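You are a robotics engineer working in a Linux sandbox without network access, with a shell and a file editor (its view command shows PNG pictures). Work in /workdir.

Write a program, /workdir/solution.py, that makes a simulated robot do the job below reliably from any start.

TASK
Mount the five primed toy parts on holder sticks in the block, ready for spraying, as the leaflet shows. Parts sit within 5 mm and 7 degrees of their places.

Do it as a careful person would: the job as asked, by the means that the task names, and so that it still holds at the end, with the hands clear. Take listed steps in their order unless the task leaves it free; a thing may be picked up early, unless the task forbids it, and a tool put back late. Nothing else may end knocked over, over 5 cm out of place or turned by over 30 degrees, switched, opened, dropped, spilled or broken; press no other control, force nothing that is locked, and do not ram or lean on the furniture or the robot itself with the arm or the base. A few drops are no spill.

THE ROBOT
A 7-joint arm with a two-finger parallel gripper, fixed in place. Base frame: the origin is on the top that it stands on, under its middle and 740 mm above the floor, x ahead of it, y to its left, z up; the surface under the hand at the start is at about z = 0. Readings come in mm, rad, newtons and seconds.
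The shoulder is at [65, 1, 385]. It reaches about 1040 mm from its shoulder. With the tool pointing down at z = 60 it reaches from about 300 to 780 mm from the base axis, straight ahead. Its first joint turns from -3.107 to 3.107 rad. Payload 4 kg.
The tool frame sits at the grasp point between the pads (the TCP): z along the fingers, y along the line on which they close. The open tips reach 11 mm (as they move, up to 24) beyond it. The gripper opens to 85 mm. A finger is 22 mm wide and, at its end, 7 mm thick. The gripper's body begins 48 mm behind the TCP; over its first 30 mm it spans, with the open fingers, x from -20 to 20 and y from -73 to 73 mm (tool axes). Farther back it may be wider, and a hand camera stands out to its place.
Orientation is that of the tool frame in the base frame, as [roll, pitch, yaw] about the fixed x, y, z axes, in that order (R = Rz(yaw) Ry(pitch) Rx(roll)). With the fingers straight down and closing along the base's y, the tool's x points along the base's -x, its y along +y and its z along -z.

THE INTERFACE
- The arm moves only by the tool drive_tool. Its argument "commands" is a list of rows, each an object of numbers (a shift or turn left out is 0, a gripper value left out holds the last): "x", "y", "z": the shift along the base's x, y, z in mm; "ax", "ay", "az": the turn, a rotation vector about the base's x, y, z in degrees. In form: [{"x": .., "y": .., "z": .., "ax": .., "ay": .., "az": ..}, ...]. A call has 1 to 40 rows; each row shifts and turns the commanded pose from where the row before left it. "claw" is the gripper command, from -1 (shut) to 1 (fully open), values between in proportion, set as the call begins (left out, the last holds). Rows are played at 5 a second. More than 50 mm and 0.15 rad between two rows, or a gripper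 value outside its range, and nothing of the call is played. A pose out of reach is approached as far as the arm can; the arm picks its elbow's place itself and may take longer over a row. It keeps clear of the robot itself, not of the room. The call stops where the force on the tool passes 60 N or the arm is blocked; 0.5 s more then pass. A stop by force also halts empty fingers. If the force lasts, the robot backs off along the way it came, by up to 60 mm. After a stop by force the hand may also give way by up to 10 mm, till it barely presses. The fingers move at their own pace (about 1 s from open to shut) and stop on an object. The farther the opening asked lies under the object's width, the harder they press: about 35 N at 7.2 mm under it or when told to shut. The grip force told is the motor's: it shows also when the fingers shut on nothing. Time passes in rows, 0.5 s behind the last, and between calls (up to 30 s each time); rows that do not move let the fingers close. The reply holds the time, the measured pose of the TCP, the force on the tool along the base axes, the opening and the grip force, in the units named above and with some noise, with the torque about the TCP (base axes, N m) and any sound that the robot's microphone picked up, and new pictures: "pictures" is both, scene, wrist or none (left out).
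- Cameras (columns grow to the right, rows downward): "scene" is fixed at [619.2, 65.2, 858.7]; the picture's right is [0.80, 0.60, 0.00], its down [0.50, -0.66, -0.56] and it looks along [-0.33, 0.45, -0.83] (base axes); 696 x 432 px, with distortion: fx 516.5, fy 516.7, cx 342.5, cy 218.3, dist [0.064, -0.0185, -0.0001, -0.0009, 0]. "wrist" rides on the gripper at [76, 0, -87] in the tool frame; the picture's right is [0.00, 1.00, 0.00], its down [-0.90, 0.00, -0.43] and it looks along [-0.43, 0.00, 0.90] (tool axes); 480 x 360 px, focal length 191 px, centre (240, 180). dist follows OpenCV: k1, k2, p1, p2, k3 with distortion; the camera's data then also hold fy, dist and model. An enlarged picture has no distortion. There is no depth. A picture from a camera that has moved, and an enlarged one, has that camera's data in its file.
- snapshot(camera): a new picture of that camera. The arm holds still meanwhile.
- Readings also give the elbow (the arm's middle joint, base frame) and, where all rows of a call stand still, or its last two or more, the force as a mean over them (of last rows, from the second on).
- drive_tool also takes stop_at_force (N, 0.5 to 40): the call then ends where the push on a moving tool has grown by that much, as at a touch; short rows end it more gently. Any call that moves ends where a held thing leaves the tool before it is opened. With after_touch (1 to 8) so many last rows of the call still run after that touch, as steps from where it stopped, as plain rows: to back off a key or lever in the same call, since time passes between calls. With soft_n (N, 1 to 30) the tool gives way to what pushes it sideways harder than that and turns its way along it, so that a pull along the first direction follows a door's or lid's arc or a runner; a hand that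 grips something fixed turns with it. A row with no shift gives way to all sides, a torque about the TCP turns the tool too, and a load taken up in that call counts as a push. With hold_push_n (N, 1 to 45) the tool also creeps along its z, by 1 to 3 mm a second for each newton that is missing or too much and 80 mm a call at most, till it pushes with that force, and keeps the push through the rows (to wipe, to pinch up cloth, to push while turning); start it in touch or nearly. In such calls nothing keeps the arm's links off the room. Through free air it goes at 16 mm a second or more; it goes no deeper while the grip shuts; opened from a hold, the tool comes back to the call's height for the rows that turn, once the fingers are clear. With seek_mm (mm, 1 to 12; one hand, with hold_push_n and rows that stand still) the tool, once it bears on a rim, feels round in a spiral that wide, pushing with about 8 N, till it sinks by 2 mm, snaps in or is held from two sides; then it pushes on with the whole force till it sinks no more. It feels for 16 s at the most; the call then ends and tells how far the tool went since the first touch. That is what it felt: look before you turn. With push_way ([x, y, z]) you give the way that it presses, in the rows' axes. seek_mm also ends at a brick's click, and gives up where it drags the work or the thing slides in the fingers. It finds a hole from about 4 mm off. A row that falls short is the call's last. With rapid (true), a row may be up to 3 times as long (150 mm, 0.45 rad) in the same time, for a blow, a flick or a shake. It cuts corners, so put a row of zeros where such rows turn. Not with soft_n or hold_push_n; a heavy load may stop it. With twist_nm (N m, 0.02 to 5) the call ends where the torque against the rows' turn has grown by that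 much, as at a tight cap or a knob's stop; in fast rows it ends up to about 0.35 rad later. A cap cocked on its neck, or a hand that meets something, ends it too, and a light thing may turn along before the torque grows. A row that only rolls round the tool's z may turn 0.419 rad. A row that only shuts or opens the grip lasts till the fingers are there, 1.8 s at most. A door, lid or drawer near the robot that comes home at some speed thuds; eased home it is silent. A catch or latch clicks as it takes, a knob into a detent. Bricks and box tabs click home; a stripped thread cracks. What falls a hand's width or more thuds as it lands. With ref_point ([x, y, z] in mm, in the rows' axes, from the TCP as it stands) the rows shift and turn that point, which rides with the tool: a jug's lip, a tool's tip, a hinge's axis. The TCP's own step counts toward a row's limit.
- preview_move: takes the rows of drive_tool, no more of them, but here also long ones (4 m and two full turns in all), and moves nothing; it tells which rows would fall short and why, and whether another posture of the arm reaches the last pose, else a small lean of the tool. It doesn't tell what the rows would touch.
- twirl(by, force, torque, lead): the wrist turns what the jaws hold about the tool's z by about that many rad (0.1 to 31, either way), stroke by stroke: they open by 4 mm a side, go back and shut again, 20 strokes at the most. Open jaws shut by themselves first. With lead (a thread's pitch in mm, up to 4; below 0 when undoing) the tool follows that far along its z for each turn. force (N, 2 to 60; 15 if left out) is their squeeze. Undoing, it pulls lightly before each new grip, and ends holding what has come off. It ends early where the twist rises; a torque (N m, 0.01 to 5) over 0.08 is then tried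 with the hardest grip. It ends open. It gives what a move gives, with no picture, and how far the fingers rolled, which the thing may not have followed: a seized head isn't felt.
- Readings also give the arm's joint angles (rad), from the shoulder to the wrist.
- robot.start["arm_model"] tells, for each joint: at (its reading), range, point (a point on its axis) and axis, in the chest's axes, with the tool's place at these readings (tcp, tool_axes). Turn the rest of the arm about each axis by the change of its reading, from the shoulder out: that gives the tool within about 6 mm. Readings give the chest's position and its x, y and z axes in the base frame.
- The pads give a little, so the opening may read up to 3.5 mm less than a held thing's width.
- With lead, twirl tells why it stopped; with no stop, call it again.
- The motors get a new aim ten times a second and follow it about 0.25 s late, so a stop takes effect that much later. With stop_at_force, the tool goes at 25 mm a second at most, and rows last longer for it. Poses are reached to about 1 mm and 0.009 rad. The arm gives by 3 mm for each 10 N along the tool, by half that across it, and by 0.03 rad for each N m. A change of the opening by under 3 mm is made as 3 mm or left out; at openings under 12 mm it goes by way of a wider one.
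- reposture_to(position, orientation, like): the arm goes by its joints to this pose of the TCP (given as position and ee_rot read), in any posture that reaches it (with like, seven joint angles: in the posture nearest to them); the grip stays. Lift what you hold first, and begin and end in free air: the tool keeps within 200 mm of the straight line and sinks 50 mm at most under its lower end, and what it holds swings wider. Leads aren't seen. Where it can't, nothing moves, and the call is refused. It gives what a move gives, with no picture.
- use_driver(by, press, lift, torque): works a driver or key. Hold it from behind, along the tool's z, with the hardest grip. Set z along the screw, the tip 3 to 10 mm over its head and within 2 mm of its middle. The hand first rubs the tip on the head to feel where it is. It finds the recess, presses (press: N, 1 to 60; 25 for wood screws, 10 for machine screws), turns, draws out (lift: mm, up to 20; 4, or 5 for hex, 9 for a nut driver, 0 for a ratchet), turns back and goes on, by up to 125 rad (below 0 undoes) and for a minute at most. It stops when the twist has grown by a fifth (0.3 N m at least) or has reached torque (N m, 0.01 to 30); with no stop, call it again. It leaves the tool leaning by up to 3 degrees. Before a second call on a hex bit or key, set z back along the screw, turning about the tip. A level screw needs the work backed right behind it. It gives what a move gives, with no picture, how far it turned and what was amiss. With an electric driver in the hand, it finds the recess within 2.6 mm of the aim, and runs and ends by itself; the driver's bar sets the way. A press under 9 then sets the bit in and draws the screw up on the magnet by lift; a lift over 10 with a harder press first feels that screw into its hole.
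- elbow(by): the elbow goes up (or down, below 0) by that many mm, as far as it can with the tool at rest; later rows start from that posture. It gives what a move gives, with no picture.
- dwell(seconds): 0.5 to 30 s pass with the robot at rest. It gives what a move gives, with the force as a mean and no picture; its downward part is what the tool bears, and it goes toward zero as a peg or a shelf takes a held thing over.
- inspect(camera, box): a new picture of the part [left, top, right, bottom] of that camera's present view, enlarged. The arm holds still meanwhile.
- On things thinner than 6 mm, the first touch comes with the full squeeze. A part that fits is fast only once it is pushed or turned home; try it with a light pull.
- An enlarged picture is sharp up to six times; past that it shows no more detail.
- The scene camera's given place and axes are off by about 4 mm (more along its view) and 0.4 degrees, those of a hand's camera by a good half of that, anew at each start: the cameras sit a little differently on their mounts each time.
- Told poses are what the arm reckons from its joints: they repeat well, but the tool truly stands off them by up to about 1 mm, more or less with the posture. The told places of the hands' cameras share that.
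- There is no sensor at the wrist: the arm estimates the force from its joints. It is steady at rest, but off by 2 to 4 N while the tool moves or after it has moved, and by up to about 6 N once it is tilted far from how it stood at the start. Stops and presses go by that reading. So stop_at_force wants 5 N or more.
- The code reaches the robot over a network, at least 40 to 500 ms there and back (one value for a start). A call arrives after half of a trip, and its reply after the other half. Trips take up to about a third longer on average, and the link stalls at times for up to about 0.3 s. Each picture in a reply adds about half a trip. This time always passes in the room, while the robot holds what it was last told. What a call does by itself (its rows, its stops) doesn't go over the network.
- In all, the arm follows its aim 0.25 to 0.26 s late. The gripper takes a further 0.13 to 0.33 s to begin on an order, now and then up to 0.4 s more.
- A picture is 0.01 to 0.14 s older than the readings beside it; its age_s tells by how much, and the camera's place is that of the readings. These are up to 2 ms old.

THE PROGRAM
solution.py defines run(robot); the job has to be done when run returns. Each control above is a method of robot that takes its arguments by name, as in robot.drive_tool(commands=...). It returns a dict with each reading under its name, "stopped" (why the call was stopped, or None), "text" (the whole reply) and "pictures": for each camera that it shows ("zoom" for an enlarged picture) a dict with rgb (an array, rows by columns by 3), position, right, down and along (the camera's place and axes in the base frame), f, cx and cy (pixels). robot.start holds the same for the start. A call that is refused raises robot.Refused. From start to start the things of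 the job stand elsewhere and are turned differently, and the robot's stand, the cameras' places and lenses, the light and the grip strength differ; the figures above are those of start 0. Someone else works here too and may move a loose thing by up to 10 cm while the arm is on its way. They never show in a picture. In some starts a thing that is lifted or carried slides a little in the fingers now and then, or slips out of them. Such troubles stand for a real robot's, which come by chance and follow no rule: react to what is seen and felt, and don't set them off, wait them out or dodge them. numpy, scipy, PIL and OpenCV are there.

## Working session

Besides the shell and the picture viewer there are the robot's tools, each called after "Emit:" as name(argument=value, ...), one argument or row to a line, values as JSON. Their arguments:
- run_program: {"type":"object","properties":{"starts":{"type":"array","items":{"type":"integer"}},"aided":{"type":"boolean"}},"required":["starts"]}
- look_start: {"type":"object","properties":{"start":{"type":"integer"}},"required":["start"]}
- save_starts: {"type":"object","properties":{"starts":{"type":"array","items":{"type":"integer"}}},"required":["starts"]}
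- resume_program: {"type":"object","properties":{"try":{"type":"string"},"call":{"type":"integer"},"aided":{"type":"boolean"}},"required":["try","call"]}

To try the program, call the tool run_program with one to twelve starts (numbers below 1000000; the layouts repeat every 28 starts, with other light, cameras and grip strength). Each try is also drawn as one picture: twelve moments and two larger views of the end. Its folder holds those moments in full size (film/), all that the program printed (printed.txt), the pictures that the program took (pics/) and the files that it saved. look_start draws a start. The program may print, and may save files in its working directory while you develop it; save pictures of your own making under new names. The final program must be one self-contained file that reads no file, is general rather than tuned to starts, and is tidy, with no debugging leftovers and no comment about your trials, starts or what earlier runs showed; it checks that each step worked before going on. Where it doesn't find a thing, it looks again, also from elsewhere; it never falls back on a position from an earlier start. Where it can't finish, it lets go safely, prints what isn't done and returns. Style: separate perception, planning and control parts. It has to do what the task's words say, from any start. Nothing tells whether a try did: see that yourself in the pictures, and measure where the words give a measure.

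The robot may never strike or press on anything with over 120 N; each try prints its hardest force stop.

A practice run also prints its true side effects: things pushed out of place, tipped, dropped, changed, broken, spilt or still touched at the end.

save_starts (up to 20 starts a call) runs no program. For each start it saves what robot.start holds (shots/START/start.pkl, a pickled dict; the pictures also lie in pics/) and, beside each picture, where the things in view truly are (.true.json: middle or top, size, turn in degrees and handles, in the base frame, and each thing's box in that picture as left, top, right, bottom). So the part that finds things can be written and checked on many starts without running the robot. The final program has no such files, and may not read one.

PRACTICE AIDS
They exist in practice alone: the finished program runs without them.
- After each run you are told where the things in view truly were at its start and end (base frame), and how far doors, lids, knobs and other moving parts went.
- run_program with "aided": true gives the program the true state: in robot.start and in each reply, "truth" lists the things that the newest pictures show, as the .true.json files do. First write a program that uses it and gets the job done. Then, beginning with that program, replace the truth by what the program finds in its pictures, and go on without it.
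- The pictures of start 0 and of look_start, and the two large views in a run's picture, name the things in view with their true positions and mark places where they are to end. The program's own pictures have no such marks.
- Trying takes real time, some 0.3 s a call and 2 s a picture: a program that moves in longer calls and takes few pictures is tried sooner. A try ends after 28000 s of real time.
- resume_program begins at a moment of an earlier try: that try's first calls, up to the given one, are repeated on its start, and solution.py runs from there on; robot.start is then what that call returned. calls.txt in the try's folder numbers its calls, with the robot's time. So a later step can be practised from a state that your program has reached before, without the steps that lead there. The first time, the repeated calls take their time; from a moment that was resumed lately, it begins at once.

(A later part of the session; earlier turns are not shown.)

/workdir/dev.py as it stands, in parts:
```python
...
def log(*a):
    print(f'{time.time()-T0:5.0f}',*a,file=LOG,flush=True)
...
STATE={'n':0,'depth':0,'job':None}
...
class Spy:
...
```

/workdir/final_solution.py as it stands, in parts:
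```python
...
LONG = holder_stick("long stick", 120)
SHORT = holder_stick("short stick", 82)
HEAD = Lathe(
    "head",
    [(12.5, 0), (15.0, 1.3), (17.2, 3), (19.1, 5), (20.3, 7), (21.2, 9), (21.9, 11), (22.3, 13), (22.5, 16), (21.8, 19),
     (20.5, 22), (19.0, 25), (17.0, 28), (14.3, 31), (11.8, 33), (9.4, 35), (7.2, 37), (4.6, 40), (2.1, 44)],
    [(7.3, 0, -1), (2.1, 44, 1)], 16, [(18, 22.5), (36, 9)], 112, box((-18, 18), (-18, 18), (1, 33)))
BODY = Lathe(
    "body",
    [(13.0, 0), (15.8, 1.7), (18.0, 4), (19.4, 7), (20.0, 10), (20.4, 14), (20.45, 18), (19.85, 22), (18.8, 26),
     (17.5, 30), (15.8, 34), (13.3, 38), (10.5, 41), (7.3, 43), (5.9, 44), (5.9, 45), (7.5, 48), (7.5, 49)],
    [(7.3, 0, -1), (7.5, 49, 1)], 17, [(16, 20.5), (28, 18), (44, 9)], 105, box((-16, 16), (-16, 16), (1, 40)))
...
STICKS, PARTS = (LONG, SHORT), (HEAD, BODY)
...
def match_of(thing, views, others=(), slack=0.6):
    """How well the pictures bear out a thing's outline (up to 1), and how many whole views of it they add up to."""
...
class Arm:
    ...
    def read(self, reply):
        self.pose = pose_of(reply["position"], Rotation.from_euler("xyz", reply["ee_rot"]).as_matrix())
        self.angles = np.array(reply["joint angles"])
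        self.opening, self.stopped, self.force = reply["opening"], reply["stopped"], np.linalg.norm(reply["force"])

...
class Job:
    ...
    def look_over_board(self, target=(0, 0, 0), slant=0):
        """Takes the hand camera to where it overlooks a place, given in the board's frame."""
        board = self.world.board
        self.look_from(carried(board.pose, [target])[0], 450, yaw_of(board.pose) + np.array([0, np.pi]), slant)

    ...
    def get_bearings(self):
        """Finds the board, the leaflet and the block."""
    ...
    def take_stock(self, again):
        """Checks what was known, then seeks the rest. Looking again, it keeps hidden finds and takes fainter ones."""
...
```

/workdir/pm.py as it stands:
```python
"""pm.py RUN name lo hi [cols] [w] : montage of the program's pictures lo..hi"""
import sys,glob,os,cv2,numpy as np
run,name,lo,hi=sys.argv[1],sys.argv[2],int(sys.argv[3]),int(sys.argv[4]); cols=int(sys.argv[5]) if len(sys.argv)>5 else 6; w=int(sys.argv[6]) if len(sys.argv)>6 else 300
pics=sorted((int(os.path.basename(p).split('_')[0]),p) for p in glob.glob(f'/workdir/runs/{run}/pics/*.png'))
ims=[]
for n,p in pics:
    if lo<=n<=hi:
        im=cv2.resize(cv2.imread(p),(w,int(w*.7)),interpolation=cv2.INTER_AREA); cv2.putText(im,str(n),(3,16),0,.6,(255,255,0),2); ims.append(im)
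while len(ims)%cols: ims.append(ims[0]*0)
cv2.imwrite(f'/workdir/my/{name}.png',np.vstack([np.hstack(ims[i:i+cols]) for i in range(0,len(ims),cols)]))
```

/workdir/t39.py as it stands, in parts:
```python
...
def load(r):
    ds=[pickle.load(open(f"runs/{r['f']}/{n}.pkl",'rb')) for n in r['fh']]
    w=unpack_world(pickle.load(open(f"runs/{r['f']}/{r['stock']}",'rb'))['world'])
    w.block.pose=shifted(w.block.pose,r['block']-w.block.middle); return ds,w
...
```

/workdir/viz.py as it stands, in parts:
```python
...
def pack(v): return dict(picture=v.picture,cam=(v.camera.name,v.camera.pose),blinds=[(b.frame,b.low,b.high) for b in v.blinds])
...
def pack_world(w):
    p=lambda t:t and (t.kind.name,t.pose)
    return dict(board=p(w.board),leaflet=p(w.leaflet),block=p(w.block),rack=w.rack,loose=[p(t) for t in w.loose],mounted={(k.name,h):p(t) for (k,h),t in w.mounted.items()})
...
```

```bash
cd /workdir && python3 pm.py 060_start248 f248 272 312 5 300; sed -n 1,532p src/3_planning.py
```

```text
# ======================================================================================================================
# Planning
# ======================================================================================================================

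class Kinematics:
    """The arm's joints: exact from angles to poses, and close to exact from poses to angles."""
    UPPER_ARM, FOREARM, HAND = 420.8, 314.3, 309.5
    SWIVELS = np.radians([0, -20, 20, -40, 40, -60, 60])

    def __init__(self, start):
        model, chest = start["arm_model"], np.array(start["chest position"])
        self.at, self.axes = np.array(model["at"]), unit(np.array(model["axis"]))
        self.points = np.array(model["point"]) + chest
        self.tool = pose_of(np.array(model["tcp"]) + chest, np.array(model["tool_axes"]).T)
        self.low, self.high = np.array(model["range"]).T
        self.shoulder = np.append(self.points[0, :2], self.points[1, 2])

    def forward(self, angles):
        """The tool's pose, and a point and the axis of each joint."""
        so_far, points, axes = np.eye(4), [], []
        for i, (point, axis) in enumerate(zip(self.points, self.axes)):
            rotation = turn(np.multiply.outer(angles[..., i] - self.at[i], axis))
            so_far = so_far @ pose_of(point - rotation @ point, rotation)
            points.append(carried(so_far, [point])[..., 0, :])
            axes.append(so_far[..., :3, :3] @ axis)
        return so_far @ self.tool, np.stack(points, -2), np.stack(axes, -2)

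    def links(self, angles):
        """The tool's pose, the elbow and the wrist."""
        tool, points, _ = self.forward(angles)
        return tool, points[..., 3, :], place_of(tool) - self.HAND * axis_of(tool)

    def leeway(self, angles):
        return np.minimum(angles - self.low, self.high - angles)

    def postures(self, poses):
        """For each pose, the angles (n, k, 7) of k postures, what each costs, their elbows and the wrist."""
        wrist = place_of(poses) - self.HAND * axis_of(poses)
        way = unit(wrist - self.shoulder)[:, None]
        span = np.linalg.norm(wrist - self.shoulder, axis=-1)[:, None]
        a, b = self.UPPER_ARM, self.FOREARM
        bend = np.arccos(np.clip((span ** 2 - a * a - b * b) / (2 * a * b), -1, 1))
        lean = np.arccos(np.clip((span ** 2 + a * a - b * b) / (2 * a * span), -1, 1))[..., None]
        above = unit(UP - way * way[..., 2:])
        out = above * np.cos(self.SWIVELS)[:, None] + np.cross(way, above) * np.sin(self.SWIVELS)[:, None]
        upper = way * np.cos(lean) + out * np.sin(lean)
        elbow = self.shoulder + a * upper
        side = np.where(dot(upper[..., :2], way[..., :2]) < 0, -1, 1)
        q1, q2 = np.arctan2(side * upper[..., 1], side * upper[..., 0]), side * np.arccos(upper[..., 2])
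        frame = yawed(q1) @ pitched(q2)
        fore = np.einsum("nkji,nkj->nki", frame, wrist[:, None] - elbow)
        q3, q4 = -np.arctan2(fore[..., 1], fore[..., 0]), bend + 0 * q1
        rest = np.swapaxes(frame @ yawed(-q3) @ pitched(q4), -1, -2) @ poses[:, None, :3, :3] @ yawed(np.pi)
        angles = np.concatenate([np.stack([
            q1, q2, q3, q4, -np.arctan2(s * rest[..., 1, 2], s * rest[..., 0, 2]),
            s * np.arccos(np.clip(rest[..., 2, 2], -1, 1)), -np.arctan2(s * rest[..., 2, 1], -s * rest[..., 2, 0]),
        ], -1) for s in (1, -1)], 1)
        room = self.leeway(angles) * [1, 1, 1, 2, 1, 1, 1]
        room[..., 3] = np.minimum(room[..., 3], (angles[..., 3] - 0.2) * 0.7)
        cost = (np.tile(self.SWIVELS, 2) ** 2 + 8 * (np.maximum(0.45 - room, 0) ** 2).sum(-1)
                + 6 * np.maximum(0.3 - abs(angles[..., 5]), 0) ** 2)
        return angles, np.where(room.min(-1) > 0.08, cost, np.inf), np.tile(elbow, (1, 2, 1)), wrist

    def solve(self, angles, target, whole_pose=True):
        """Angles near the given ones that bring the tool to the target, or only its TCP there, by the big joints."""
        angles = angles.copy()
        rows, joints = (6, list(range(7))) if whole_pose else (3, [0, 1, 2, 3])
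        for _ in range(8):
            tool, points, axes = self.forward(angles)
            shift, rotation = pose_error(tool, target)
            jacobian = np.vstack([np.cross(axes, place_of(tool) - points).T / 300, axes.T])[:rows, joints]
            damping = (1e-3 if whole_pose else 3e-2) * np.eye(rows)
            step = jacobian.T @ np.linalg.solve(jacobian @ jacobian.T + damping, np.r_[shift / 300, rotation][:rows])
            angles[joints] += step / max(1, abs(step).max() / 0.3)
            angles = np.clip(angles, self.low + 0.03, self.high - 0.03)
        return angles


@lru_cache(maxsize=None)
def hand_model(opening, closing_to):
    """The hand's boxes with a margin on all but the fingers, and points on the fingers and on the rest."""
    fingers, rest = hand_boxes(opening, closing_to)
    rest = [b.grown(3) for b in rest + [HAND_CAMERA_BOX]]
    return (fingers + rest, np.vstack([b.rim_points(12) for b in fingers]), np.vstack([b.rim_points(30) for b in rest]))


def nearest(boxes, points):
    return np.min([b.distance(points) for b in boxes], 0)


class Space:
    """The things in the arm's way, and how far a pose keeps from them."""

    def __init__(self, world, without=(), ground=TABLE):
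        self.floors = [ground, world.board.solid] + ([world.block.solid] if world.block else [])
        self.tall = STAND + [world.leaflet.solid.grown(4) if world.leaflet else UNDER_LEAFLET_HEIGHT]
        self.mid_board = MID_BOARD.moved(world.board.pose)
        self.balls = balls_of(thing for thing in world.things if thing not in without)
        if world.rack is not None:
            rack = world.board.pose @ world.rack
            saddles = carried(rack, SADDLES)
            self.balls = np.vstack([self.balls, np.c_[saddles, np.full(len(saddles), SADDLE_RADIUS)]])
            self.tall.append(WALL.moved(rack))

    def hand_room(self, poses, opening, closing_to=None):
        """The room under the finger tips, and the least room anywhere else round the hand."""
        boxes, finger_points, other_points = hand_model(round(opening), closing_to and round(closing_to))
        fingers, others = carried(poses, finger_points), carried(poses, other_points)
        room = np.minimum(nearest(self.tall + [ARM_BASE], fingers).min(-1),
                          nearest(self.floors + self.tall + [ARM_BASE], others).min(-1))
        if len(self.balls):
            centres = carried(inverse(poses), self.balls[:, :3])
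            room = np.minimum(room, (nearest(boxes, centres) - self.balls[:, 3]).min(-1))
        return nearest(self.floors, fingers).min(-1), room

    def arm_room(self, shoulder, elbow, wrist):
        along = np.linspace(0, 1, 8)[:, None]
        elbow, wrist = elbow[..., None, :], wrist[..., None, :]
        points = np.concatenate([shoulder + (elbow - shoulder) * along[2:], elbow + (wrist - elbow) * along], -2)
        return nearest(self.floors + self.tall, points).min(-1) - 62

    def ball_room(self, points):
        """How far points are from the turned things and the saddles."""
        distances = np.linalg.norm(points[..., None, :] - self.balls[:, :3], axis=-1)
        return (distances - self.balls[:, 3]).min(-1, initial=1e3)

    def thing_room(self, kind, poses):
        """The room round a thing of that kind: from the floors, and from all else."""
        centres, radii = carried(poses, np.outer(kind.balls[:, 0], UP)), kind.balls[:, 1]
        room = np.minimum(nearest(self.tall + [ARM_BASE], centres), self.ball_room(centres))
        return (nearest(self.floors, centres) - radii).min(-1), (room - radii).min(-1)


@dataclass
class Stance:
    """A tool pose, with the pose from which it is approached and the arm's angles there."""
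    cost: float
    pose: np.ndarray
    hover: np.ndarray
    angles: np.ndarray


@dataclass
class Grasp:
    stance: Stance
    thing: Thing
    opening: float

    @property
    def held(self):
        """The thing in the tool's frame."""
        return Thing(self.thing.kind, inverse(self.stance.pose) @ self.thing.pose)


@dataclass
class Push:
    stance: Stance
    shift: np.ndarray


def open_width(kind, tight=False):
    """The opening with which a thing is approached and left."""
    return kind.width + (7 if tight else 18 if kind in STICKS else 13)


class Planner:
    HOVER = 55.0
    SPINS = all_round(10)

    def __init__(self, kinematics, scene_lens):
        self.kinematics, self.scene_lens = kinematics, scene_lens
        self.shunned = []  # tool poses that led to trouble
        self.pushed = []  # places from which pushes have begun

    def stances(self, space, poses, hovers, opening, near, extra=0.0, closing_to=None, keep=1, in_view=0.0):
        """The best few of the tool poses that the arm can take up, coming from their hovers. It costs `in_view` if
        the forearm hides the fingers from the scene camera."""
        _, cost, elbow, wrist = self.kinematics.postures(poses)
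        angles, hover_cost, hover_elbow, hover_wrist = self.kinematics.postures(hovers)
        cost = cost + hover_cost + 0.12 * abs(angles - near).sum(-1) + np.reshape(extra, (-1, 1))
        if in_view:
            forearm = elbow[..., None, :] + (wrist[:, None] - elbow)[..., None, :] * np.linspace(0, 1, 6)[:, None]
            sight = unit(self.scene_lens.eye - place_of(poses))[:, None, None]
            aside = np.linalg.norm(np.cross(forearm - place_of(poses)[:, None, None], sight), axis=-1).min(-1)
            cost += in_view * (aside < 75)
        for pose in self.shunned:
            cost += 2 * np.exp(-(((poses - pose)[:, :3] / [0.4, 0.4, 0.4, 40]) ** 2).sum((1, 2)))[:, None]
        order = np.argsort(cost.min(1))[:np.isfinite(cost.min(1)).sum()]
        found = []
        for batch in np.split(order, range(48, len(order), 48)):
            if not len(batch) or (len(found) >= keep and found[keep - 1].cost <= cost[batch[0]].min()):
                break
            tips, room = space.hand_room(poses[batch], opening, closing_to)
            arm = np.minimum(space.arm_room(self.kinematics.shoulder, elbow[batch], wrist[batch, None]),
                             space.arm_room(self.kinematics.shoulder, hover_elbow[batch], hover_wrist[batch, None]))
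            total = cost[batch] + np.where(arm > 5, np.maximum(1 - arm / 40, 0), np.inf)
            total += np.where((tips > 1) & (room > 1), 3 * np.maximum(1 - room / 12, 0) ** 2, np.inf)[:, None]
            for i, options in zip(batch, total):
                if (np.isfinite(options.min()) and min(space.hand_room(hovers[i], opening)) > 6
                        and (not closing_to or space.hand_room(poses[i], closing_to)[1] > -1)):
                    found.append(Stance(options.min(), poses[i], hovers[i], angles[i, options.argmin()]))
            found.sort(key=lambda s: s.cost)
        return found[:keep]

    def viewpoint(self, space, target, distance, headings, slant, near):
        """A stance from which the hand camera looks down at a target, about as far off, turned and slanted as asked."""
        heading, off, slants, reach = np.array(list(product(
            headings, np.radians([0, -15, 15, -35, 35, -70, 70]), range(-45, 46, 15), distance * np.array([1, 1.3])))).T
        rotation = yawed(heading + off) @ turn(np.outer(np.pi + np.radians(slants), [1, 0, 0]))
        poses = pose_of(target - reach[:, None] * rotation[..., 2], rotation) @ inverse(SIGHT_PAST_FINGERS)
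        extra = abs(abs(slants) - slant) / 30 + 2 * abs(off) + 2 * (reach / distance - 1)
        return first(self.stances(space, poses, poses, 85, near, extra))

    def showing(self, world, held, near):
        """A stance over the board that shows the scene camera a held part's socket, or a held stick from its side."""
        spots = carried(world.board.pose, grid((240, 100), 50, (200, 280)))
        spots = spots[self.scene_lens.frames(self.scene_lens.project(spots), margin=70)]
        spots = spots[np.argsort(abs(np.linalg.norm(spots[:, :2], axis=1) - 550))[:12], None]
        rotations = all_round(30)[:, None, None] @ pitched(np.radians([180, 150, 120, 95, 70]))[:, None] @ all_round(45)
        rotations = rotations.reshape(-1, 3, 3)
        sight = unit(self.scene_lens.eye - spots)
        side_on, foot_on = abs(dot(sight, rotations[:, :, 1])), -dot(sight, rotations @ axis_of(held.pose))
        facing = side_on if held.kind in STICKS else foot_on
        poses = pose_of(spots, rotations).reshape(-1, 4, 4)
        return first(self.stances(Space(world), poses, poses, held.kind.width, near, 12 * (1 - facing), in_view=6))

    def grasps(self, world, thing, near, tight):
        """Ways to take hold of a thing where it is, best first. Tight ones open less, and grip a rod anywhere."""
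        kind, axis = thing.kind, axis_of(thing.pose)
        is_stick, opening = kind in STICKS, open_width(kind, tight)
        square = np.arctan2(axis[1], axis[0]) + np.pi / 2
        heading, slope, tilt = np.array(list(product(
            square + np.radians(np.arange(0, 360, 15)), np.radians([0, -8, 8, -16, 16, -24, 24] if is_stick else [0]),
            np.radians(np.arange(-70, 71, 5 if is_stick else 10))))).T
        closing = np.c_[np.cos(heading) * np.cos(slope), np.sin(heading) * np.cos(slope), np.sin(slope)]
        skew = abs(90 - degrees_between(closing, axis))
        if is_stick:
            closing = unit(closing - np.outer(closing @ axis, axis))
        down = unit(closing * closing[:, 2:] - UP)
        z = down * np.cos(tilt)[:, None] + np.cross(closing, down) * np.sin(tilt)[:, None]
        rotation = np.stack([np.cross(closing, z), closing, z], -1)
        tip_unseen = rotation[..., 0] @ axis > 0
        extra = 3 * abs(slope) + (1.0 * tip_unseen if is_stick else skew / 15 + 0.5 * tilt ** 2)
        extra += is_stick * np.maximum(degrees_between(z, -axis) - 75, 0) / 10
        usable = skew < (7.6 if is_stick else 62)
        rotation, extra = rotation[usable], extra[usable]
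        poses, costs = [], []
        for height in self.grip_heights(kind, tight):
            at = pose_of(place_of(thing.pose) + axis * height, rotation)
            depth = self.grip_depth(world, kind, at, opening)
            poses.append(shifted(at, -axis_of(at) * depth[:, None]))
            costs.append(extra + self.shallow_cost(kind, depth, rotation, axis) + abs(height - kind.waist) / 60)
        poses, costs = np.concatenate(poses), np.concatenate(costs)
        if is_stick:
            room = cork_room(kind, inverse(poses) @ thing.pose)
            costs += np.where(room > 1, np.maximum(4 - room, 0) / 3, np.inf)
        poses, costs = poses[np.isfinite(costs)], costs[np.isfinite(costs)]
        hovers = np.concatenate([shifted(poses, UP * self.HOVER), shifted(poses, -axis_of(poses) * self.HOVER)])
        found = self.stances(Space(world, [thing]), np.concatenate([poses, poses]), hovers, opening, near,
                             np.r_[costs, costs + 1], kind.width, keep=150)
< truncated lines 261-304 >
...nd.radius_at(height)))
        for (height, way, swing, lead), length in product(lines, (12, 25, 40)):
            shares = (1 + swing * (kind.balls[:, 0] - middle)) / (1 + swing * (height - middle))
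            path = balls[:, :3] + np.linspace(0.25, 1, 4)[:, None, None] * np.outer(shares, way * length)
            rooms = np.minimum(space.ball_room(path), space.floors[2].distance(path)) - balls[:, 3]
            astray = np.maximum(space.mid_board.distance(path[-1]) - 65, 0).max()
            start = on_axis(thing, [height])[0] - way * lead
            tried = sum(np.linalg.norm(start - place) < 10 for place in self.pushed)
            cost = (20 - np.minimum(rooms[-1], 20).mean()) / 2 + max(-rooms.min(), 0) / 2 + astray / 4 + 4 * tried
            yield cost, start, way * (length + 6)

    def choose_push(self, world, thing, near):
        """A push with the shut fingers that frees a thing which can't be gripped where it lies."""
        space, tilts = Space(world, [thing]), np.radians(grid(50, 25))
        starts, poses, shifts, costs = [], [], [], []
        for cost, start, shift in self.push_lines(space, thing):
            square = yawed(np.arctan2(shift[1], shift[0])) @ all_round(90) @ pitched(np.pi)
            at = pose_of(start, (turn(tilts)[:, None] @ square).reshape(-1, 3, 3))
            pose = shifted(at, -axis_of(at) * self.grip_depth(world, thing.kind, at, 0)[:, None])
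            rooms = [space.hand_room(shifted(pose, shift * share), 0) for share in (0.5, 1)]
            tips = carried(pose, [UP * finger_reach(0)])[:, 0]
            usable = (np.min(rooms, (0, 1)) > 1) & (tips[:, 2] < start[2] + 6)
            poses += list(pose[usable])
            costs += list(cost + 3 * np.repeat(dot(tilts, tilts), 4)[usable])
            starts, shifts = starts + [start] * usable.sum(), shifts + [shift] * usable.sum()
        if poses:
            poses = np.array(poses)
            for stance in self.stances(Space(world), poses, shifted(poses, UP * self.HOVER), 0, near, costs):
                chosen = np.where((poses == stance.pose).all((1, 2)), costs, np.inf).argmin()
                self.pushed.append(starts[chosen])
                return Push(stance, shifts[chosen])

    def placing(self, space, held, poses, near, extra):
        """The best stance that puts the held thing in one of the poses, in the scene camera's sight if it can."""
        tools = poses @ inverse(held.pose)
        eyes = carried(inverse(tools), [self.scene_lens.eye])[:, 0]
        hidden = np.min([b.entry(eyes, unit(place_of(held.pose) - eyes)) for b in hand_model(40, None)[0]], 0) < np.inf
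        in_view = 1.5 if held.kind in STICKS else 0.6
        extra = extra + in_view * hidden + 0.35 * np.radians(degrees_between(axis_of(tools), -UP)) ** 4
        return first(self.stances(space, tools, shifted(tools, UP * self.HOVER), open_width(held.kind), near, extra,
                                  held.kind.width, in_view=in_view))

    def mounting(self, space, world, held, hole, near):
        """The best stance that mounts the held thing; a stick may be let go a little above the hole's bottom."""
        gaps = np.array([0, 3, 6, 9] if held.kind in STICKS else [0])
        poses = pose_of(world.seat(held.kind, hole) + np.outer(gaps, UP)[:, None], self.SPINS).reshape(-1, 4, 4)
        return self.placing(space, held, poses, near, np.repeat(gaps, len(self.SPINS)) / 8)

    def free_spots(self, space, world):
        """A few places on the board, and their costs, that have room round them and are easy to reach."""
        spots = carried(world.board.pose, grid((290, 100), 20)) + UP * 20
        room = np.minimum(nearest(space.floors[2:] + space.tall + [ARM_BASE], spots), space.ball_room(spots))
        costs = (np.maximum(90 - room, 0) / 25) ** 2 + ((np.linalg.norm(spots[:, :2], axis=1) - 540) / 150) ** 2
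        chosen = []
        for i in np.argsort(costs):
            if len(chosen) < 4 and room[i] > 35 and all(np.linalg.norm(spots[i] - spots[j]) > 70 for j in chosen):
                chosen.append(i)
        return zip(spots[chosen], costs[chosen])

    def setting_down(self, space, world, held, rotations, near, gaps=(0.5, 3.5, 6.5)):
        """The best stance that puts the held thing on the board in one of the rotations, its top towards the robot."""
        kind, axes, poses, costs = held.kind, rotations[:, :, 2], [], []
        for spot, cost in self.free_spots(space, world):
            feet = (spot - axes * kind.length / 2) * [1, 1, 0] + np.outer(BOARD_TOP + kind.depth_under(axes), UP)
            poses += [pose_of(feet + UP * gap, rotations) for gap in gaps]
            blocked = np.where(space.thing_room(kind, pose_of(feet + UP * 6, rotations))[1] > 8, 0, np.inf)
            blocked[world.block.solid.distance(feet) < 15] = np.inf
            costs += [cost + blocked + gap ** 2 / 14 + 1.5 * (1 + axes[:, :2] @ unit(spot[:2])) for gap in gaps]
        return self.placing(space, held, np.concatenate(poses), near, np.concatenate(costs)) if poses else None

    def standing(self, _):
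        return self.SPINS

    @staticmethod
    def lying(held):
        """Rotations in which a held thing lies, with the fingers about level on both sides of it."""
        rolls = np.radians([0, -25, 25, 180, 155, 205]) - np.arctan2(held.pose[1, 0], held.pose[1, 1])
        return (all_round(20)[:, None] @ pitched(held.kind.lying_tilt) @ yawed(rolls)).reshape(-1, 3, 3)

    def hanging(self, held):
        """Rotations that a held thing has with the fingers pointing down."""
        return self.SPINS @ pitched(np.pi) @ held.pose[:3, :3]

    def destinations(self, world, kind, without=(), may_mount=True):
        """Where a held thing may go, each with its extra cost and the planning of a stance for it."""
        space = Space(world, without)
        for rank, hole in enumerate(world.free_holes(kind) if may_mount else []):
            if not world.is_blocked(kind, hole, without):
                yield 3.0 * rank, hole, lambda held, near, hole=hole: self.mounting(space, world, held, hole, near)
        for extra, way in [(4.5, self.standing)] * (kind in PARTS) + [(12.0, self.lying), (24.0, self.hanging)]:
            yield extra, None, lambda held, near, way=way: self.setting_down(space, world, held, way(held), near)

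    def delivery(self, world, held, near, may_mount):
        """The hole (None for the board) and the stance that a held thing is best brought to. Where the fingers keep it
        from reaching the board, it is let go as low as they allow."""
        best = (np.inf, None, None)
        for extra, hole, plan in self.destinations(world, held.kind, may_mount=may_mount):
            stance = plan(held, near) if extra < best[0] else None
            if stance and extra + stance.cost < best[0]:
                best = (extra + stance.cost, hole, stance)
        rotations = np.concatenate([self.lying(held), self.hanging(held)])
        return best[1], best[2] or self.setting_down(Space(world), world, held, rotations, near, (10, 15, 25, 40))

    def choose_grasp(self, world, things, near, may_mount=True, tight=False):
        """The grasp on any of the things that costs least together with what follows it."""
        choices = [(thing, self.grasps(world, thing, near, tight)) for thing in things]
        trials = [(extra + grasps[0].stance.cost, extra, plan, grasps) for thing, grasps in choices if grasps
                  for extra, _, plan in self.destinations(world, thing.kind, [thing], may_mount)]
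        best = (np.inf, None)
        for _, extra, plan, grasps in sorted(trials, key=lambda trial: trial[0]):
            known = {}
            for grasp in grasps:
                if extra + grasp.stance.cost + 1 >= best[0]:
                    break
                key = tuple(np.round(np.r_[axis_of(grasp.held.pose) * 30, place_of(grasp.held.pose) / 2]))
                if key not in known:
                    known[key] = plan(grasp.held, grasp.stance.angles)
                if known[key]:
                    best = min(best, (extra + grasp.stance.cost + known[key].cost, grasp), key=lambda b: b[0])
        return best[1] if best[1] or tight else self.choose_grasp(world, things, near, may_mount, tight=True)

    def room_along(self, space, angles, opening, held):
        """The tool's places at a series of joint angles, and a row for each room round arm, hand and held thing."""
        tools, elbows, wrists = self.kinematics.links(angles)
        rooms = [*space.hand_room(tools, opening), space.arm_room(self.kinematics.shoulder, elbows, wrists)]
        if held:
            rooms += space.thing_room(held.kind, tools @ held.pose)
        return place_of(tools), np.array(rooms)

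    def raised(self, angles, height):
        """Angles near the given ones that keep the whole hand above a height."""
        for _ in range(2):
            tool, _, wrist = self.kinematics.links(angles)
            lowest = min(tool[2, 3], wrist[2] - 40, (tool @ HAND_CAMERA)[2, 3] - 10)
            if lowest < height - 5:
                angles = self.kinematics.solve(angles, shifted(tool, UP * (height - lowest)), whole_pose=False)
        return angles

    def waypoints(self, space, start, goal, loaded):
        """The two ends of a way, and angles that it may lead through: over the ends, and at heights between them."""
        stops, forward = [start, goal], self.kinematics.forward
        for angles, rise in product((start, goal), (35, 90, 180)):
            stops.append(self.kinematics.solve(angles, shifted(forward(angles)[0], UP * rise)))
        between = list(np.linspace(start, goal, int(abs(goal - start).max() / 0.6) + 3))
        if loaded:
            drawn_in = [pose_of(space.mid_board.nearest_point(place_of(forward(angles)[0]))) for angles in between]
            between += [self.kinematics.solve(*pair, whole_pose=False) for pair in zip(between, drawn_in)]
        for angles in between:
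            for height in (0, 140, 190, 240, 300, 360, 430, 520):
                angles = self.raised(angles, height)
                if abs(np.array(stops) - angles).max(1).min() > 0.04:
                    stops.append(angles)
        return np.array(stops)

    def route(self, world, start, goal, opening, held=None):
        """A free way from one set of joint angles to another, as the stops between straight joint moves. It also
        keeps above the height of loose things, as they may have been moved."""
        spaces = Space(world), Space(world, world.things, UNDER_PART_HEIGHT)
        stops = self.waypoints(spaces[0], start, goal, bool(held))
        routes = (self.shortest_route(spaces, stops, opening, held, margin) for margin in (22, 12, 5))
        return first(filter(None, routes))

    def shortest_route(self, spaces, stops, opening, held, margin):
        """Keeps a margin, and a load over the board if it can. Near an end, only a room that is short there may be."""
        def rooms_at(angles):
            at, rooms = zip(*(self.room_along(space, angles, opening, held) for space in spaces))
            return at[0], np.vstack(rooms)

        def are_free(at, room):
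            from_ends = np.linalg.norm(at[:, None] - places[:2], axis=-1)
            return (room > np.minimum((rooms[:, None, :2] - 1.5 + from_ends * margin / 180).min(-1), margin)).all(0)

        @lru_cache(maxsize=None)
        def is_clear(i, j):
            steps = np.linspace(stops[i], stops[j], int(turns[i, j] / 0.025) + 3)
            at, room = rooms_at(steps)
            chord = at[-1] - at[0]
            along = np.clip((at - at[0]) @ chord / (chord @ chord + 1e-6), 0, 1)
            return (are_free(at, room).all() and at[:, 2].min() > at[[0, -1], 2].min() - 35
                    and np.linalg.norm(at - at[0] - np.outer(along, chord), axis=1).max() < 150)

        places, rooms = rooms_at(stops)
        turns, free = abs(stops[:, None] - stops).max(-1), are_free(places, rooms)
        costs = 0.3 + turns + np.linalg.norm(places[:, None] - places, axis=-1) / 300
        if held:
            halfway = place_of(self.kinematics.forward((stops[:, None] + stops) / 2)[0])
            astray = np.maximum(spaces[0].mid_board.distance(halfway), 0)
            costs *= 1 + np.minimum(2 * astray + astray.diagonal() + astray.diagonal()[:, None], 400) / 200
        costs[(turns > 1.6) | ~np.outer(free, free)] = np.inf
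        while True:
            distances, towards_goal = dijkstra(costs, indices=1, return_predecessors=True)
            if np.isinf(distances[0]):
                return None
            path = [0]
            while path[-1] != 1:
                path.append(towards_goal[path[-1]])
            blocked = next((leg for leg in zip(path, path[1:]) if not is_clear(*sorted(leg))), None)
            if not blocked:
                return list(stops[path[1:]])
            costs[blocked] = costs[blocked[::-1]] = np.inf

    def lift_off(self, world, held, angles, lift):
        """The shift that lifts a load and, given room, takes it in from the edges, though not over the block."""
        space, tool = Space(world), self.kinematics.forward(angles)[0]
        middle = carried(tool, [held.middle])[0]
        shifts = lift + grid(120, 20) @ world.board.pose[:3, :3].T
        costs = np.maximum(space.mid_board.distance(middle + shifts), 0) + 0.3 * np.linalg.norm(shifts - lift, axis=1)
        to_beat = costs[len(costs) // 2]
        costs[world.block.solid.distance((middle + shifts) * [1, 1, 0] + UP * BLOCK_TOP) < 25] = np.inf
        for i in np.argsort(costs)[:min((costs < to_beat).sum(), 20)]:
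            goals = shifted(tool, np.outer(np.linspace(0, 1, 16), shifts[i]))
            path = np.array(list(accumulate(goals[1:], self.kinematics.solve, initial=angles)))
            places, rooms = self.room_along(space, path, held.kind.width, held)
            if (abs(places - place_of(goals)).max() < 1 and self.kinematics.leeway(path[-1]).min() > 0.15
                    and rooms.min() > np.clip(rooms[:, 0].min() - 1, 0, 6) and rooms[:, -1].min() > 10):
                return shifts[i]
        return lift

    def way_out(self, space, pose, angles, kind):
        """How far to open the hand round a thing, and where to draw it straight back to."""
        back, options = -axis_of(pose), []
        for wider, way, length in product((0, 10), (UP, unit(UP + back), back, unit(back * [1, 1, 0])), (30, 60, 90)):
            opening = open_width(kind) + wider
            path = shifted(pose, np.outer(np.linspace(0, length, length // 5 + 1), way))
            reached = self.kinematics.forward(self.kinematics.solve(angles, path[-1]))[0]
            rooms = np.minimum(*space.hand_room(path, opening))
            cost = (np.maximum(7 - rooms, 0) ** 2).sum() / 5 + max(20 - rooms[-1], 0) + length / 30 + wider / 20
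            options.append((cost + np.linalg.norm(pose_error(reached, path[-1])[0]), opening, path[-1]))
        return min(options, key=lambda option: option[0])[1:]
```

View /workdir/my/f248.png

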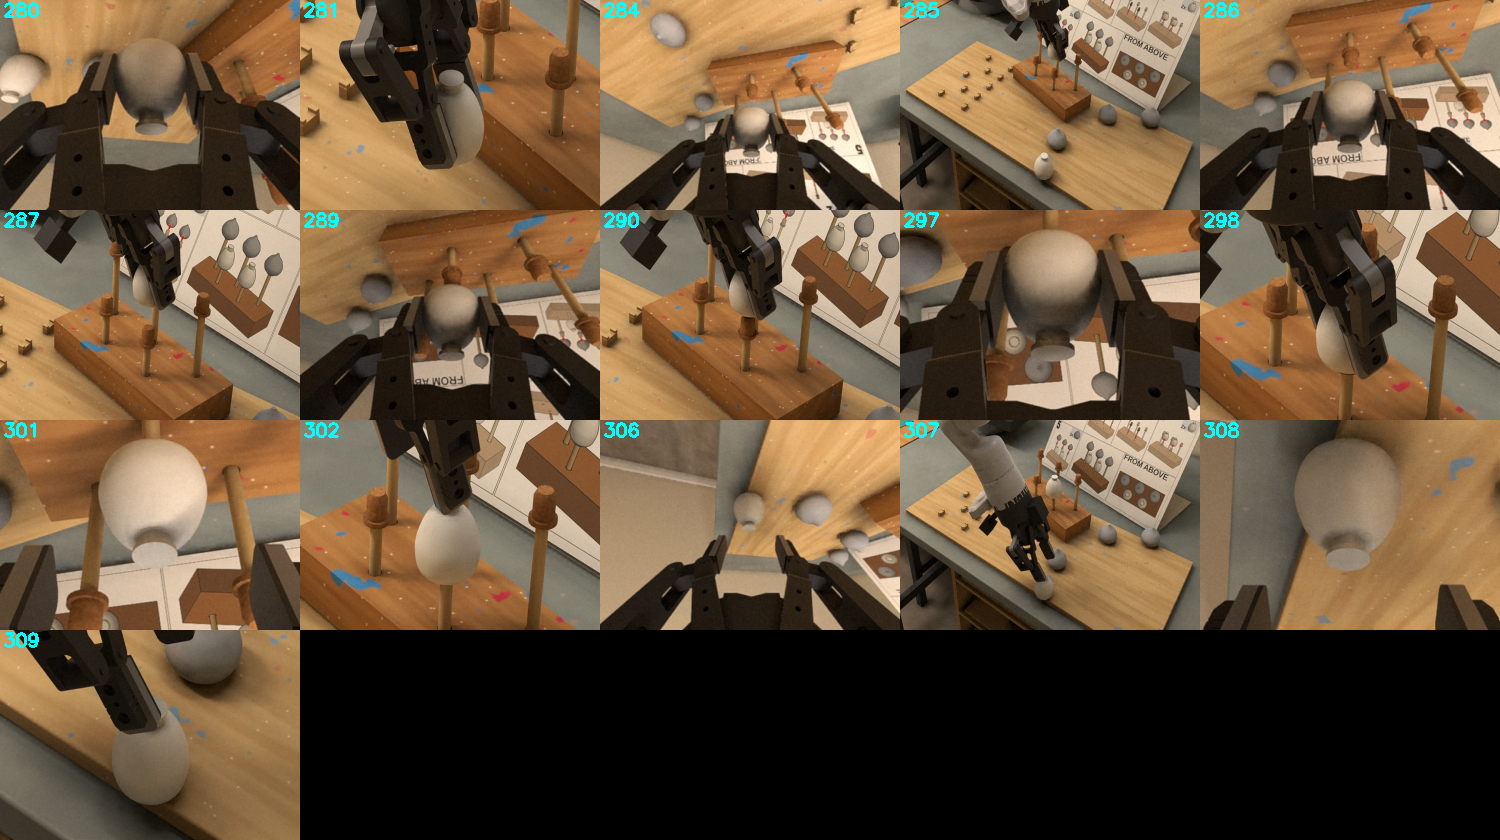

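```bash
cd /workdir && python3 pm.py 060_start248 f248 310 400 7 220; python3 - <<'E'
import json,glob,os
for n in range(306,325):
    for p in glob.glob(f'/workdir/runs/060_start248/pics/{n}_*.json'):
        d=json.load(open(p)); print(os.path.basename(p),{k:d[k] for k in d if k in('position','along')})
E
```

```text
306_wrist.json {'position': [553.4, 508.4, 132.9], 'along': [-0.2152, 0.7944, -0.568]}
307_zoom.json {'position': [998.5, 907.2, 631.8], 'along': [-0.6708, -0.5086, -0.5398]}
308_zoom.json {'position': [553.7, 508.3, 133.4], 'along': [-0.2147, 0.7945, -0.5679]}
309_zoom.json {'position': [998.5, 907.2, 631.8], 'along': [-0.6708, -0.5086, -0.5398]}
324_zoom.json {'position': [385.1, 512.5, 461.9], 'along': [-0.226, -0.0032, -0.9741]}
```

View /workdir/my/f248.png

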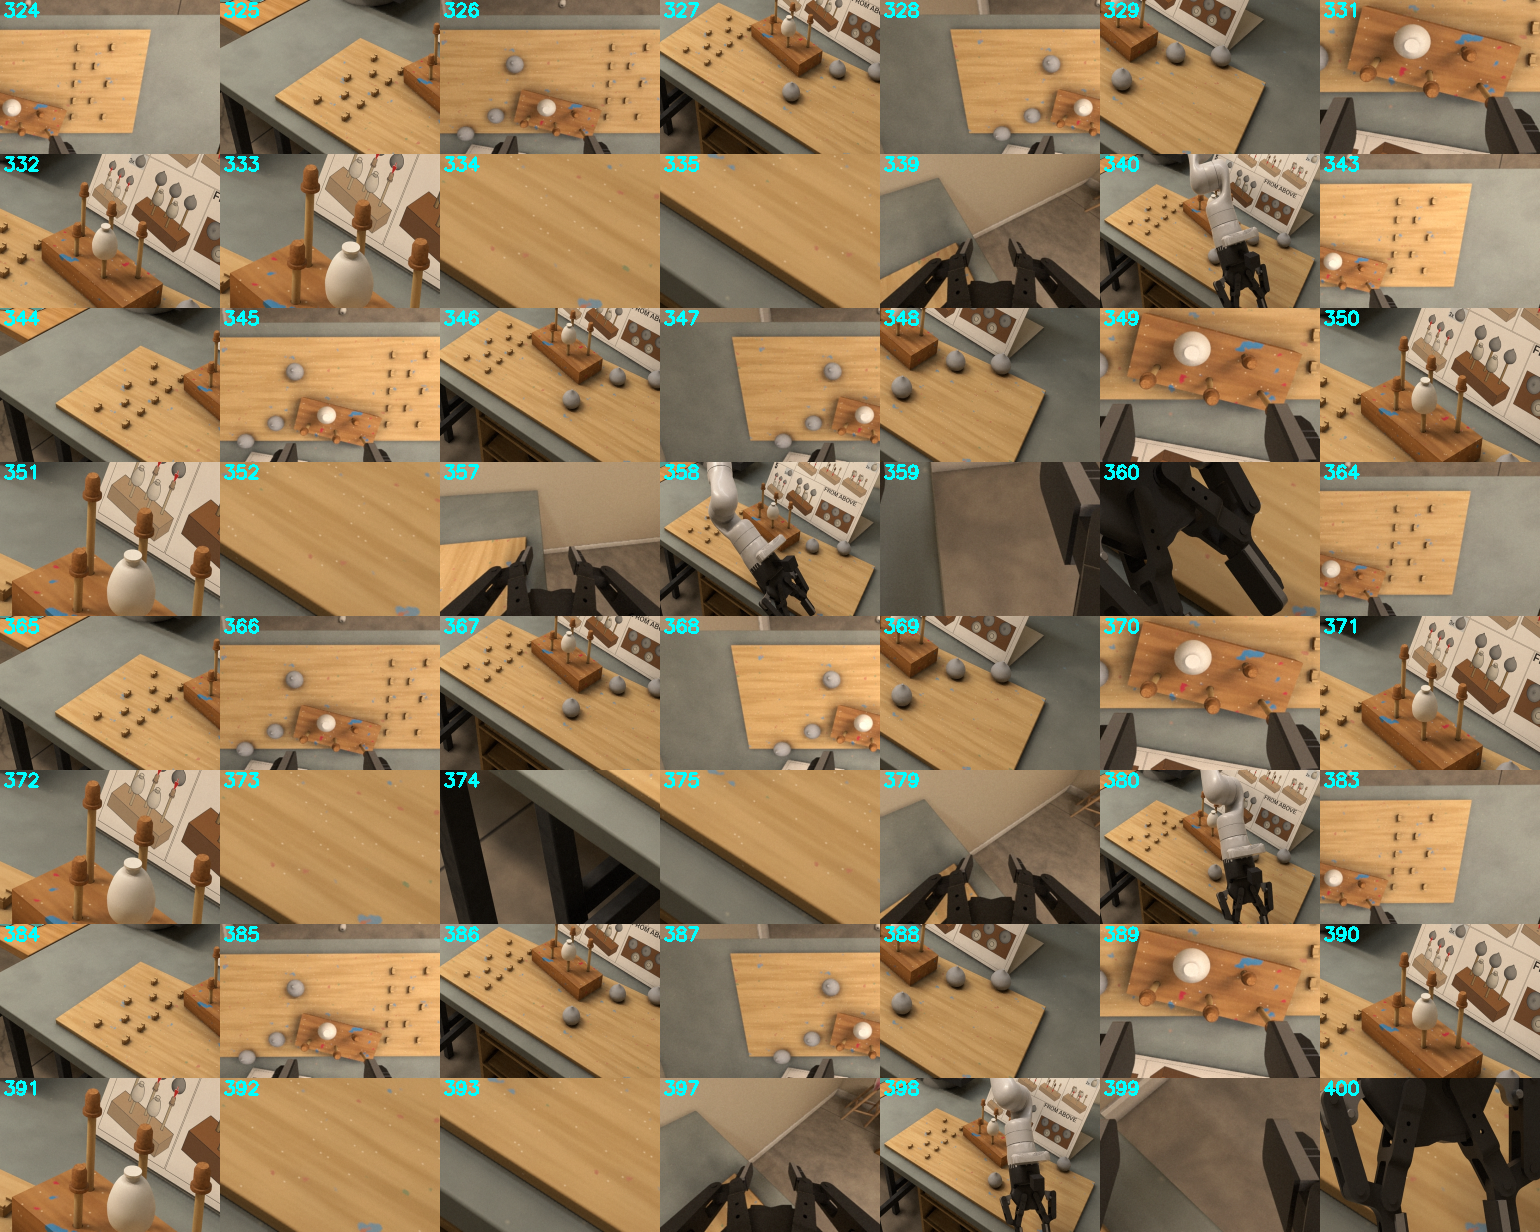

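```bash
cd /workdir; cat > solution.py <<'E'
def run(robot):
    print(robot.start["text"])
    robot.snapshot(camera="scene"); robot.snapshot(camera="wrist")
E
sed -n 120,200p dev.py; cat wrapper_last.py; sed -n 255,306p src/3_planning.py
```

```text
            return r
        return g
def run(robot):
    global LOG,T0
    LOG=open('log.txt','w'); T0=time.time(); said=[]
    def say(*a): log('PRINT',*a); said.append(' '.join(map(str,a)))
    sol.print=say; Job.MOST_TROUBLES=TROUBLES
    try:
        spy=Spy(robot)
        if RESUME:
            now=spy.start; spy.start=pickle.load(open(f'/workdir/shots/{RESUME[0]}/start.pkl','rb')); j=Job(spy); j.arm.read(now)
            d=pickle.load(open('/workdir/runs/'+RESUME[1],'rb')); j.world=unpack_world(d['world']); j.calibrated=True
            j.eyes.wrist.pose,j.eyes.scene.pose=d['views'][0]['cam'][1],d['views'][1]['cam'][1]
            for k in j.world.mounted: j.mountings[k]=1; j.tried_seats.add(k)
            j.run()
        else: sol.run(spy)
    except Exception: log(traceback.format_exc()); print(traceback.format_exc()[-600:])
    print('; '.join(s for s in said if not s.startswith('Mounted')),f'[{time.time()-T0:.0f}s]')
_rk=sol.racked
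def rk_(thing,views,world,others):
    r=_rk(thing,views,world,others)
    if thing.kind in STICKS: log('    racked',fmt(thing),'->',fmt(r) if r is not thing else 'same')
    return r
sol.racked=rk_
_cas=sol.caught_at_seat
def cas_(seated,views,others):
    t=time.time(); r=_cas(seated,views,others); log('    caught',fmt(r),'off',(r.middle-seated.middle).round(1),'per view',np.round([match_of(r,[v],others) for v in views],2).tolist(),f'{time.time()-t:.1f}s',save('caught',views,[r])); return r
sol.caught_at_seat=cas_
inject('push_home','push')
import sys; sys.path.insert(0,'/workdir')
import dev
from dev import run
dev.TROUBLES=12
            room = cork_room(kind, inverse(poses) @ thing.pose)
            costs += np.where(room > 1, np.maximum(4 - room, 0) / 3, np.inf)
        poses, costs = poses[np.isfinite(costs)], costs[np.isfinite(costs)]
        hovers = np.concatenate([shifted(poses, UP * self.HOVER), shifted(poses, -axis_of(poses) * self.HOVER)])
        found = self.stances(Space(world, [thing]), np.concatenate([poses, poses]), hovers, opening, near,
                             np.r_[costs, costs + 1], kind.width, keep=150)
        return [Grasp(stance, thing, opening) for stance in found]

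    @staticmethod
    def adjusted(world, grasp, thing):
        """A grasp's tool pose for its thing found a little off, with the finger tips still clear of the floor."""
        planned = grasp.thing
        change = pose_of(thing.middle, aligning(axis_of(planned.pose), axis_of(thing.pose))) @ pose_of(-planned.middle)
        pose = change @ grasp.stance.pose
        return shifted(pose, UP * max(1 - Space(world).hand_room(pose, grasp.opening, thing.kind.width)[0], 0))

    @staticmethod
    def grip_heights(kind, tight):
        if kind in PARTS:
            return [kind.waist]
        return np.arange(3, kind.length - 28, 5) if tight else kind.waist + np.array([-24, -12, -6, -3, 0, 3, 7])

    @staticmethod
    def grip_depth(world, kind, at, opening):
        """How far beyond the TCP the gripped spot lies when the fingers reach as deep as the floor lets them."""
        fingers, _ = hand_boxes(opening, kind.width)
        corners = carried(at, np.vstack([b.rim_points(100) for b in fingers]))
        too_low = world.floor_at(corners) + (2.0 if kind in STICKS else 3.5) - corners[..., 2]
        return np.maximum(too_low.max(-1) / -axis_of(at)[:, 2], 8.0)

    @staticmethod
    def shallow_cost(kind, depth, rotation, axis):
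        """The cost of holding a thing near the rim of the pads."""
        inside = finger_reach(kind.width) - depth
        if kind in PARTS:
            return np.where(inside > 3, np.maximum(10 - inside, 0) / 5, np.inf)
        across = abs(rotation[..., 2] @ axis)
        corner = inside * np.sqrt(1 - across ** 2) + 11 * across
        return np.where(corner > 4.5, np.maximum(11 - corner, 0) / 2.5, np.inf)

    def push_lines(self, space, thing):
        """Ways to push a lying thing: cost, start and shift. The cost is low if that would give it room all round."""
        kind, axis, balls = thing.kind, axis_of(thing.pose), thing.balls()
        middle, along = kind.length / 2, unit(axis * [1, 1, 0])
        lines = [(kind.waist + 1, way, 0.0, 42) for way in circle(1, 0, 12)[0]]  # height, way, swing and run-up
        if kind in STICKS:
            lines = [(0, along, 0.0, 20), (kind.length, -along, 0.0, 20)]
            for height, side in product(np.linspace(8, kind.length - 8, 5), (-1, 1)):
                swing = 12 * (height - middle) / kind.length ** 2
                lines.append((height, side * np.cross(UP, along), swing, 21 + kind.radius_at(height)))
        for (height, way, swing, lead), length in product(lines, (12, 25, 40)):
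            shares = (1 + swing * (kind.balls[:, 0] - middle)) / (1 + swing * (height - middle))
```

Emit:
resume_program(
  try="060_start248",
  call=284,
)

```text
start 248: the program ran to its end; ended at 438 s after 2 calls; force stops 0; side effects: batch toy3 on the floor; picture: runs/061_start248/film.png
truly, at the start (base frame, mm): stick block middle [304.0, 493.0, 32.0], turned 74.0 degrees; long holder stick middle [487.0, 302.0, 25.0], turned 180.0 degrees; long holder stick middle [391.0, 302.0, 25.0], turned 180.0 degrees; long holder stick middle [295.0, 302.0, 25.0], turned 180.0 degrees; short holder stick middle [439.0, 321.0, 25.0], turned 180.0 degrees; short holder stick middle [343.0, 321.0, 25.0], turned 180.0 degrees; primed toy head middle [442.0, 601.0, 34.0], turned 130.0 degrees; primed toy head middle [300.0, 660.0, 34.0], turned -11.0 degrees; primed toy head middle [246.0, 748.0, 34.0], turned -3.0 degrees; primed toy body middle [525.0, 620.0, 37.0], turned -180.0 degrees; primed toy body middle [479.0, 496.0, 37.0], turned 17.0 degrees
truly, at the end (base frame, mm): stick block middle [304.0, 493.0, 32.0], turned 75.0 degrees; long holder stick middle [283.0, 499.0, 87.0], turned -115.0 degrees; long holder stick middle [302.0, 567.0, 87.0], turned -114.0 degrees; long holder stick middle [264.0, 431.0, 87.0], turned -55.0 degrees; primed toy head middle [442.0, 601.0, 34.0], turned 130.0 degrees; primed toy head middle [300.0, 660.0, 34.0], turned -11.0 degrees; primed toy head middle [246.0, 748.0, 34.0], turned -3.0 degrees; primed toy body middle [335.0, 520.0, 116.0], turned 67.0 degrees; work board middle [387.0, 512.0, 12.0], turned 90.0 degrees; spraying stand leaflet middle [67.0, 560.0, 133.0], turned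 78.0 degrees
truly, parts that move: teal mailer right inner wall turns from 90 (shut) to 0 (open) degrees: 0 at the start, 0 to 0 on the way, 0 at the end
time_s: 437.3
position: [473.6, 623.4, 82.0]
ee_rot: [-3.136, 0.531, -1.313]
force: [-0.5, 1.0, 0.2]
ft_torque: [-0.06, -0.06, 0.07]
opening: 11.8
grasp_force: 0.7
joint angles: [0.813, 1.22, 0.021, 0.96, 2.456, -0.782, 1.47]
elbow: [335.1, 283.9, 529.1]
joints allow a turn about the tool's z of: [4.712, -1.745]
chest position: [0.1, -0.1, 384.9]
chest axes: [[1.0, 0.0, 0.0], [0.0, 1.0, 0.0], [0.0, 0.0, 1.0]]
stopped in row 4: the held thing left the tool; the commanded pose is now the measured one
```

Emit:
save_starts(
  starts=[248],
)

```text
shots/248: start.pkl, pics/000_scene.true.json, pics/000_wrist.true.json
```

```bash
cd /workdir && cat > solution.py <<'E'
import sys; sys.path.insert(0,'/workdir')
import dev, pickle, time
from dev import *
def run(robot):
    dev.LOG=open('log.txt','w'); sol.print=lambda *a: dev.log('PRINT',*a)
    spy=Spy(robot); now=spy.start; spy.start=pickle.load(open('/workdir/shots/248/start.pkl','rb')); j=Job(spy); j.arm.read(now)
    j.get_bearings(); w=j.world
    j.tried_seats={(LONG,0),(LONG,1),(LONG,2),(SHORT,0),(SHORT,1),(BODY,0),(BODY,1)}
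    _rs=sol.round_spots
    def rs(views,world,known):
        r=_rs(views,world,known); dev.log('spots',np.round(r)); return r
    sol.round_spots=rs
    _ip=sol.identify_part
    def ip(middle,views,world,kinds=PARTS,white=0.0,others=()):
        r=_ip(middle,views,world,kinds,white,others)
        pickle.dump(dict(middle=middle,views=[pack(v) for v in views],world=pack_world(world),pose=r.pose,kind=r.kind.name,white=white),open(f'o{STATE["n"]:03d}_part.pkl','wb'))
        dev.log('per view',np.round([match_of(r,[v],others) for v in views],2).tolist()); return r
    sol.identify_part=ip
    for along,slant in ((0,0),(200,15),(-200,15),(0,30)):
        j.look_over_board((along,0,0),slant); w.loose=[t for t in w.loose if t.kind is HEAD]; j.take_stock(again=slant>0)
E
```

```text
(no output)
```

Emit:
resume_program(
  try="060_start248",
  call=287,
)

```text
start 248: the program ran to its end; ended at 579 s after 69 calls; force stops 0; side effects: none; picture: runs/063_start248/film.png
truly, at the start (base frame, mm): stick block middle [304.0, 493.0, 32.0], turned 74.0 degrees; long holder stick middle [487.0, 302.0, 25.0], turned 180.0 degrees; long holder stick middle [391.0, 302.0, 25.0], turned 180.0 degrees; long holder stick middle [295.0, 302.0, 25.0], turned 180.0 degrees; short holder stick middle [439.0, 321.0, 25.0], turned 180.0 degrees; short holder stick middle [343.0, 321.0, 25.0], turned 180.0 degrees; primed toy head middle [442.0, 601.0, 34.0], turned 130.0 degrees; primed toy head middle [300.0, 660.0, 34.0], turned -11.0 degrees; primed toy head middle [246.0, 748.0, 34.0], turned -3.0 degrees; primed toy body middle [525.0, 620.0, 37.0], turned -180.0 degrees; primed toy body middle [479.0, 496.0, 37.0], turned 17.0 degrees
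truly, at the end (base frame, mm): stick block middle [304.0, 493.0, 32.0], turned 75.0 degrees; long holder stick middle [283.0, 499.0, 87.0], turned -115.0 degrees; long holder stick middle [302.0, 567.0, 87.0], turned -114.0 degrees; long holder stick middle [264.0, 431.0, 87.0], turned -55.0 degrees; short holder stick middle [316.0, 454.0, 68.0], turned -33.0 degrees; short holder stick middle [335.0, 521.0, 68.0], turned -46.0 degrees; primed toy head middle [442.0, 601.0, 34.0], turned 130.0 degrees; primed toy head middle [300.0, 660.0, 34.0], turned -11.0 degrees; primed toy head middle [246.0, 748.0, 34.0], turned -3.0 degrees; primed toy body middle [416.0, 654.0, 37.0], turned 177.0 degrees; primed toy body middle [335.0, 520.0, 116.0], turned 67.0 degrees; spraying stand leaflet middle [67.0, 560.0, 133.0], turned 78.0 degrees; work board middle [387.0, 512.0, 12.0], turned 90.0 degrees
```

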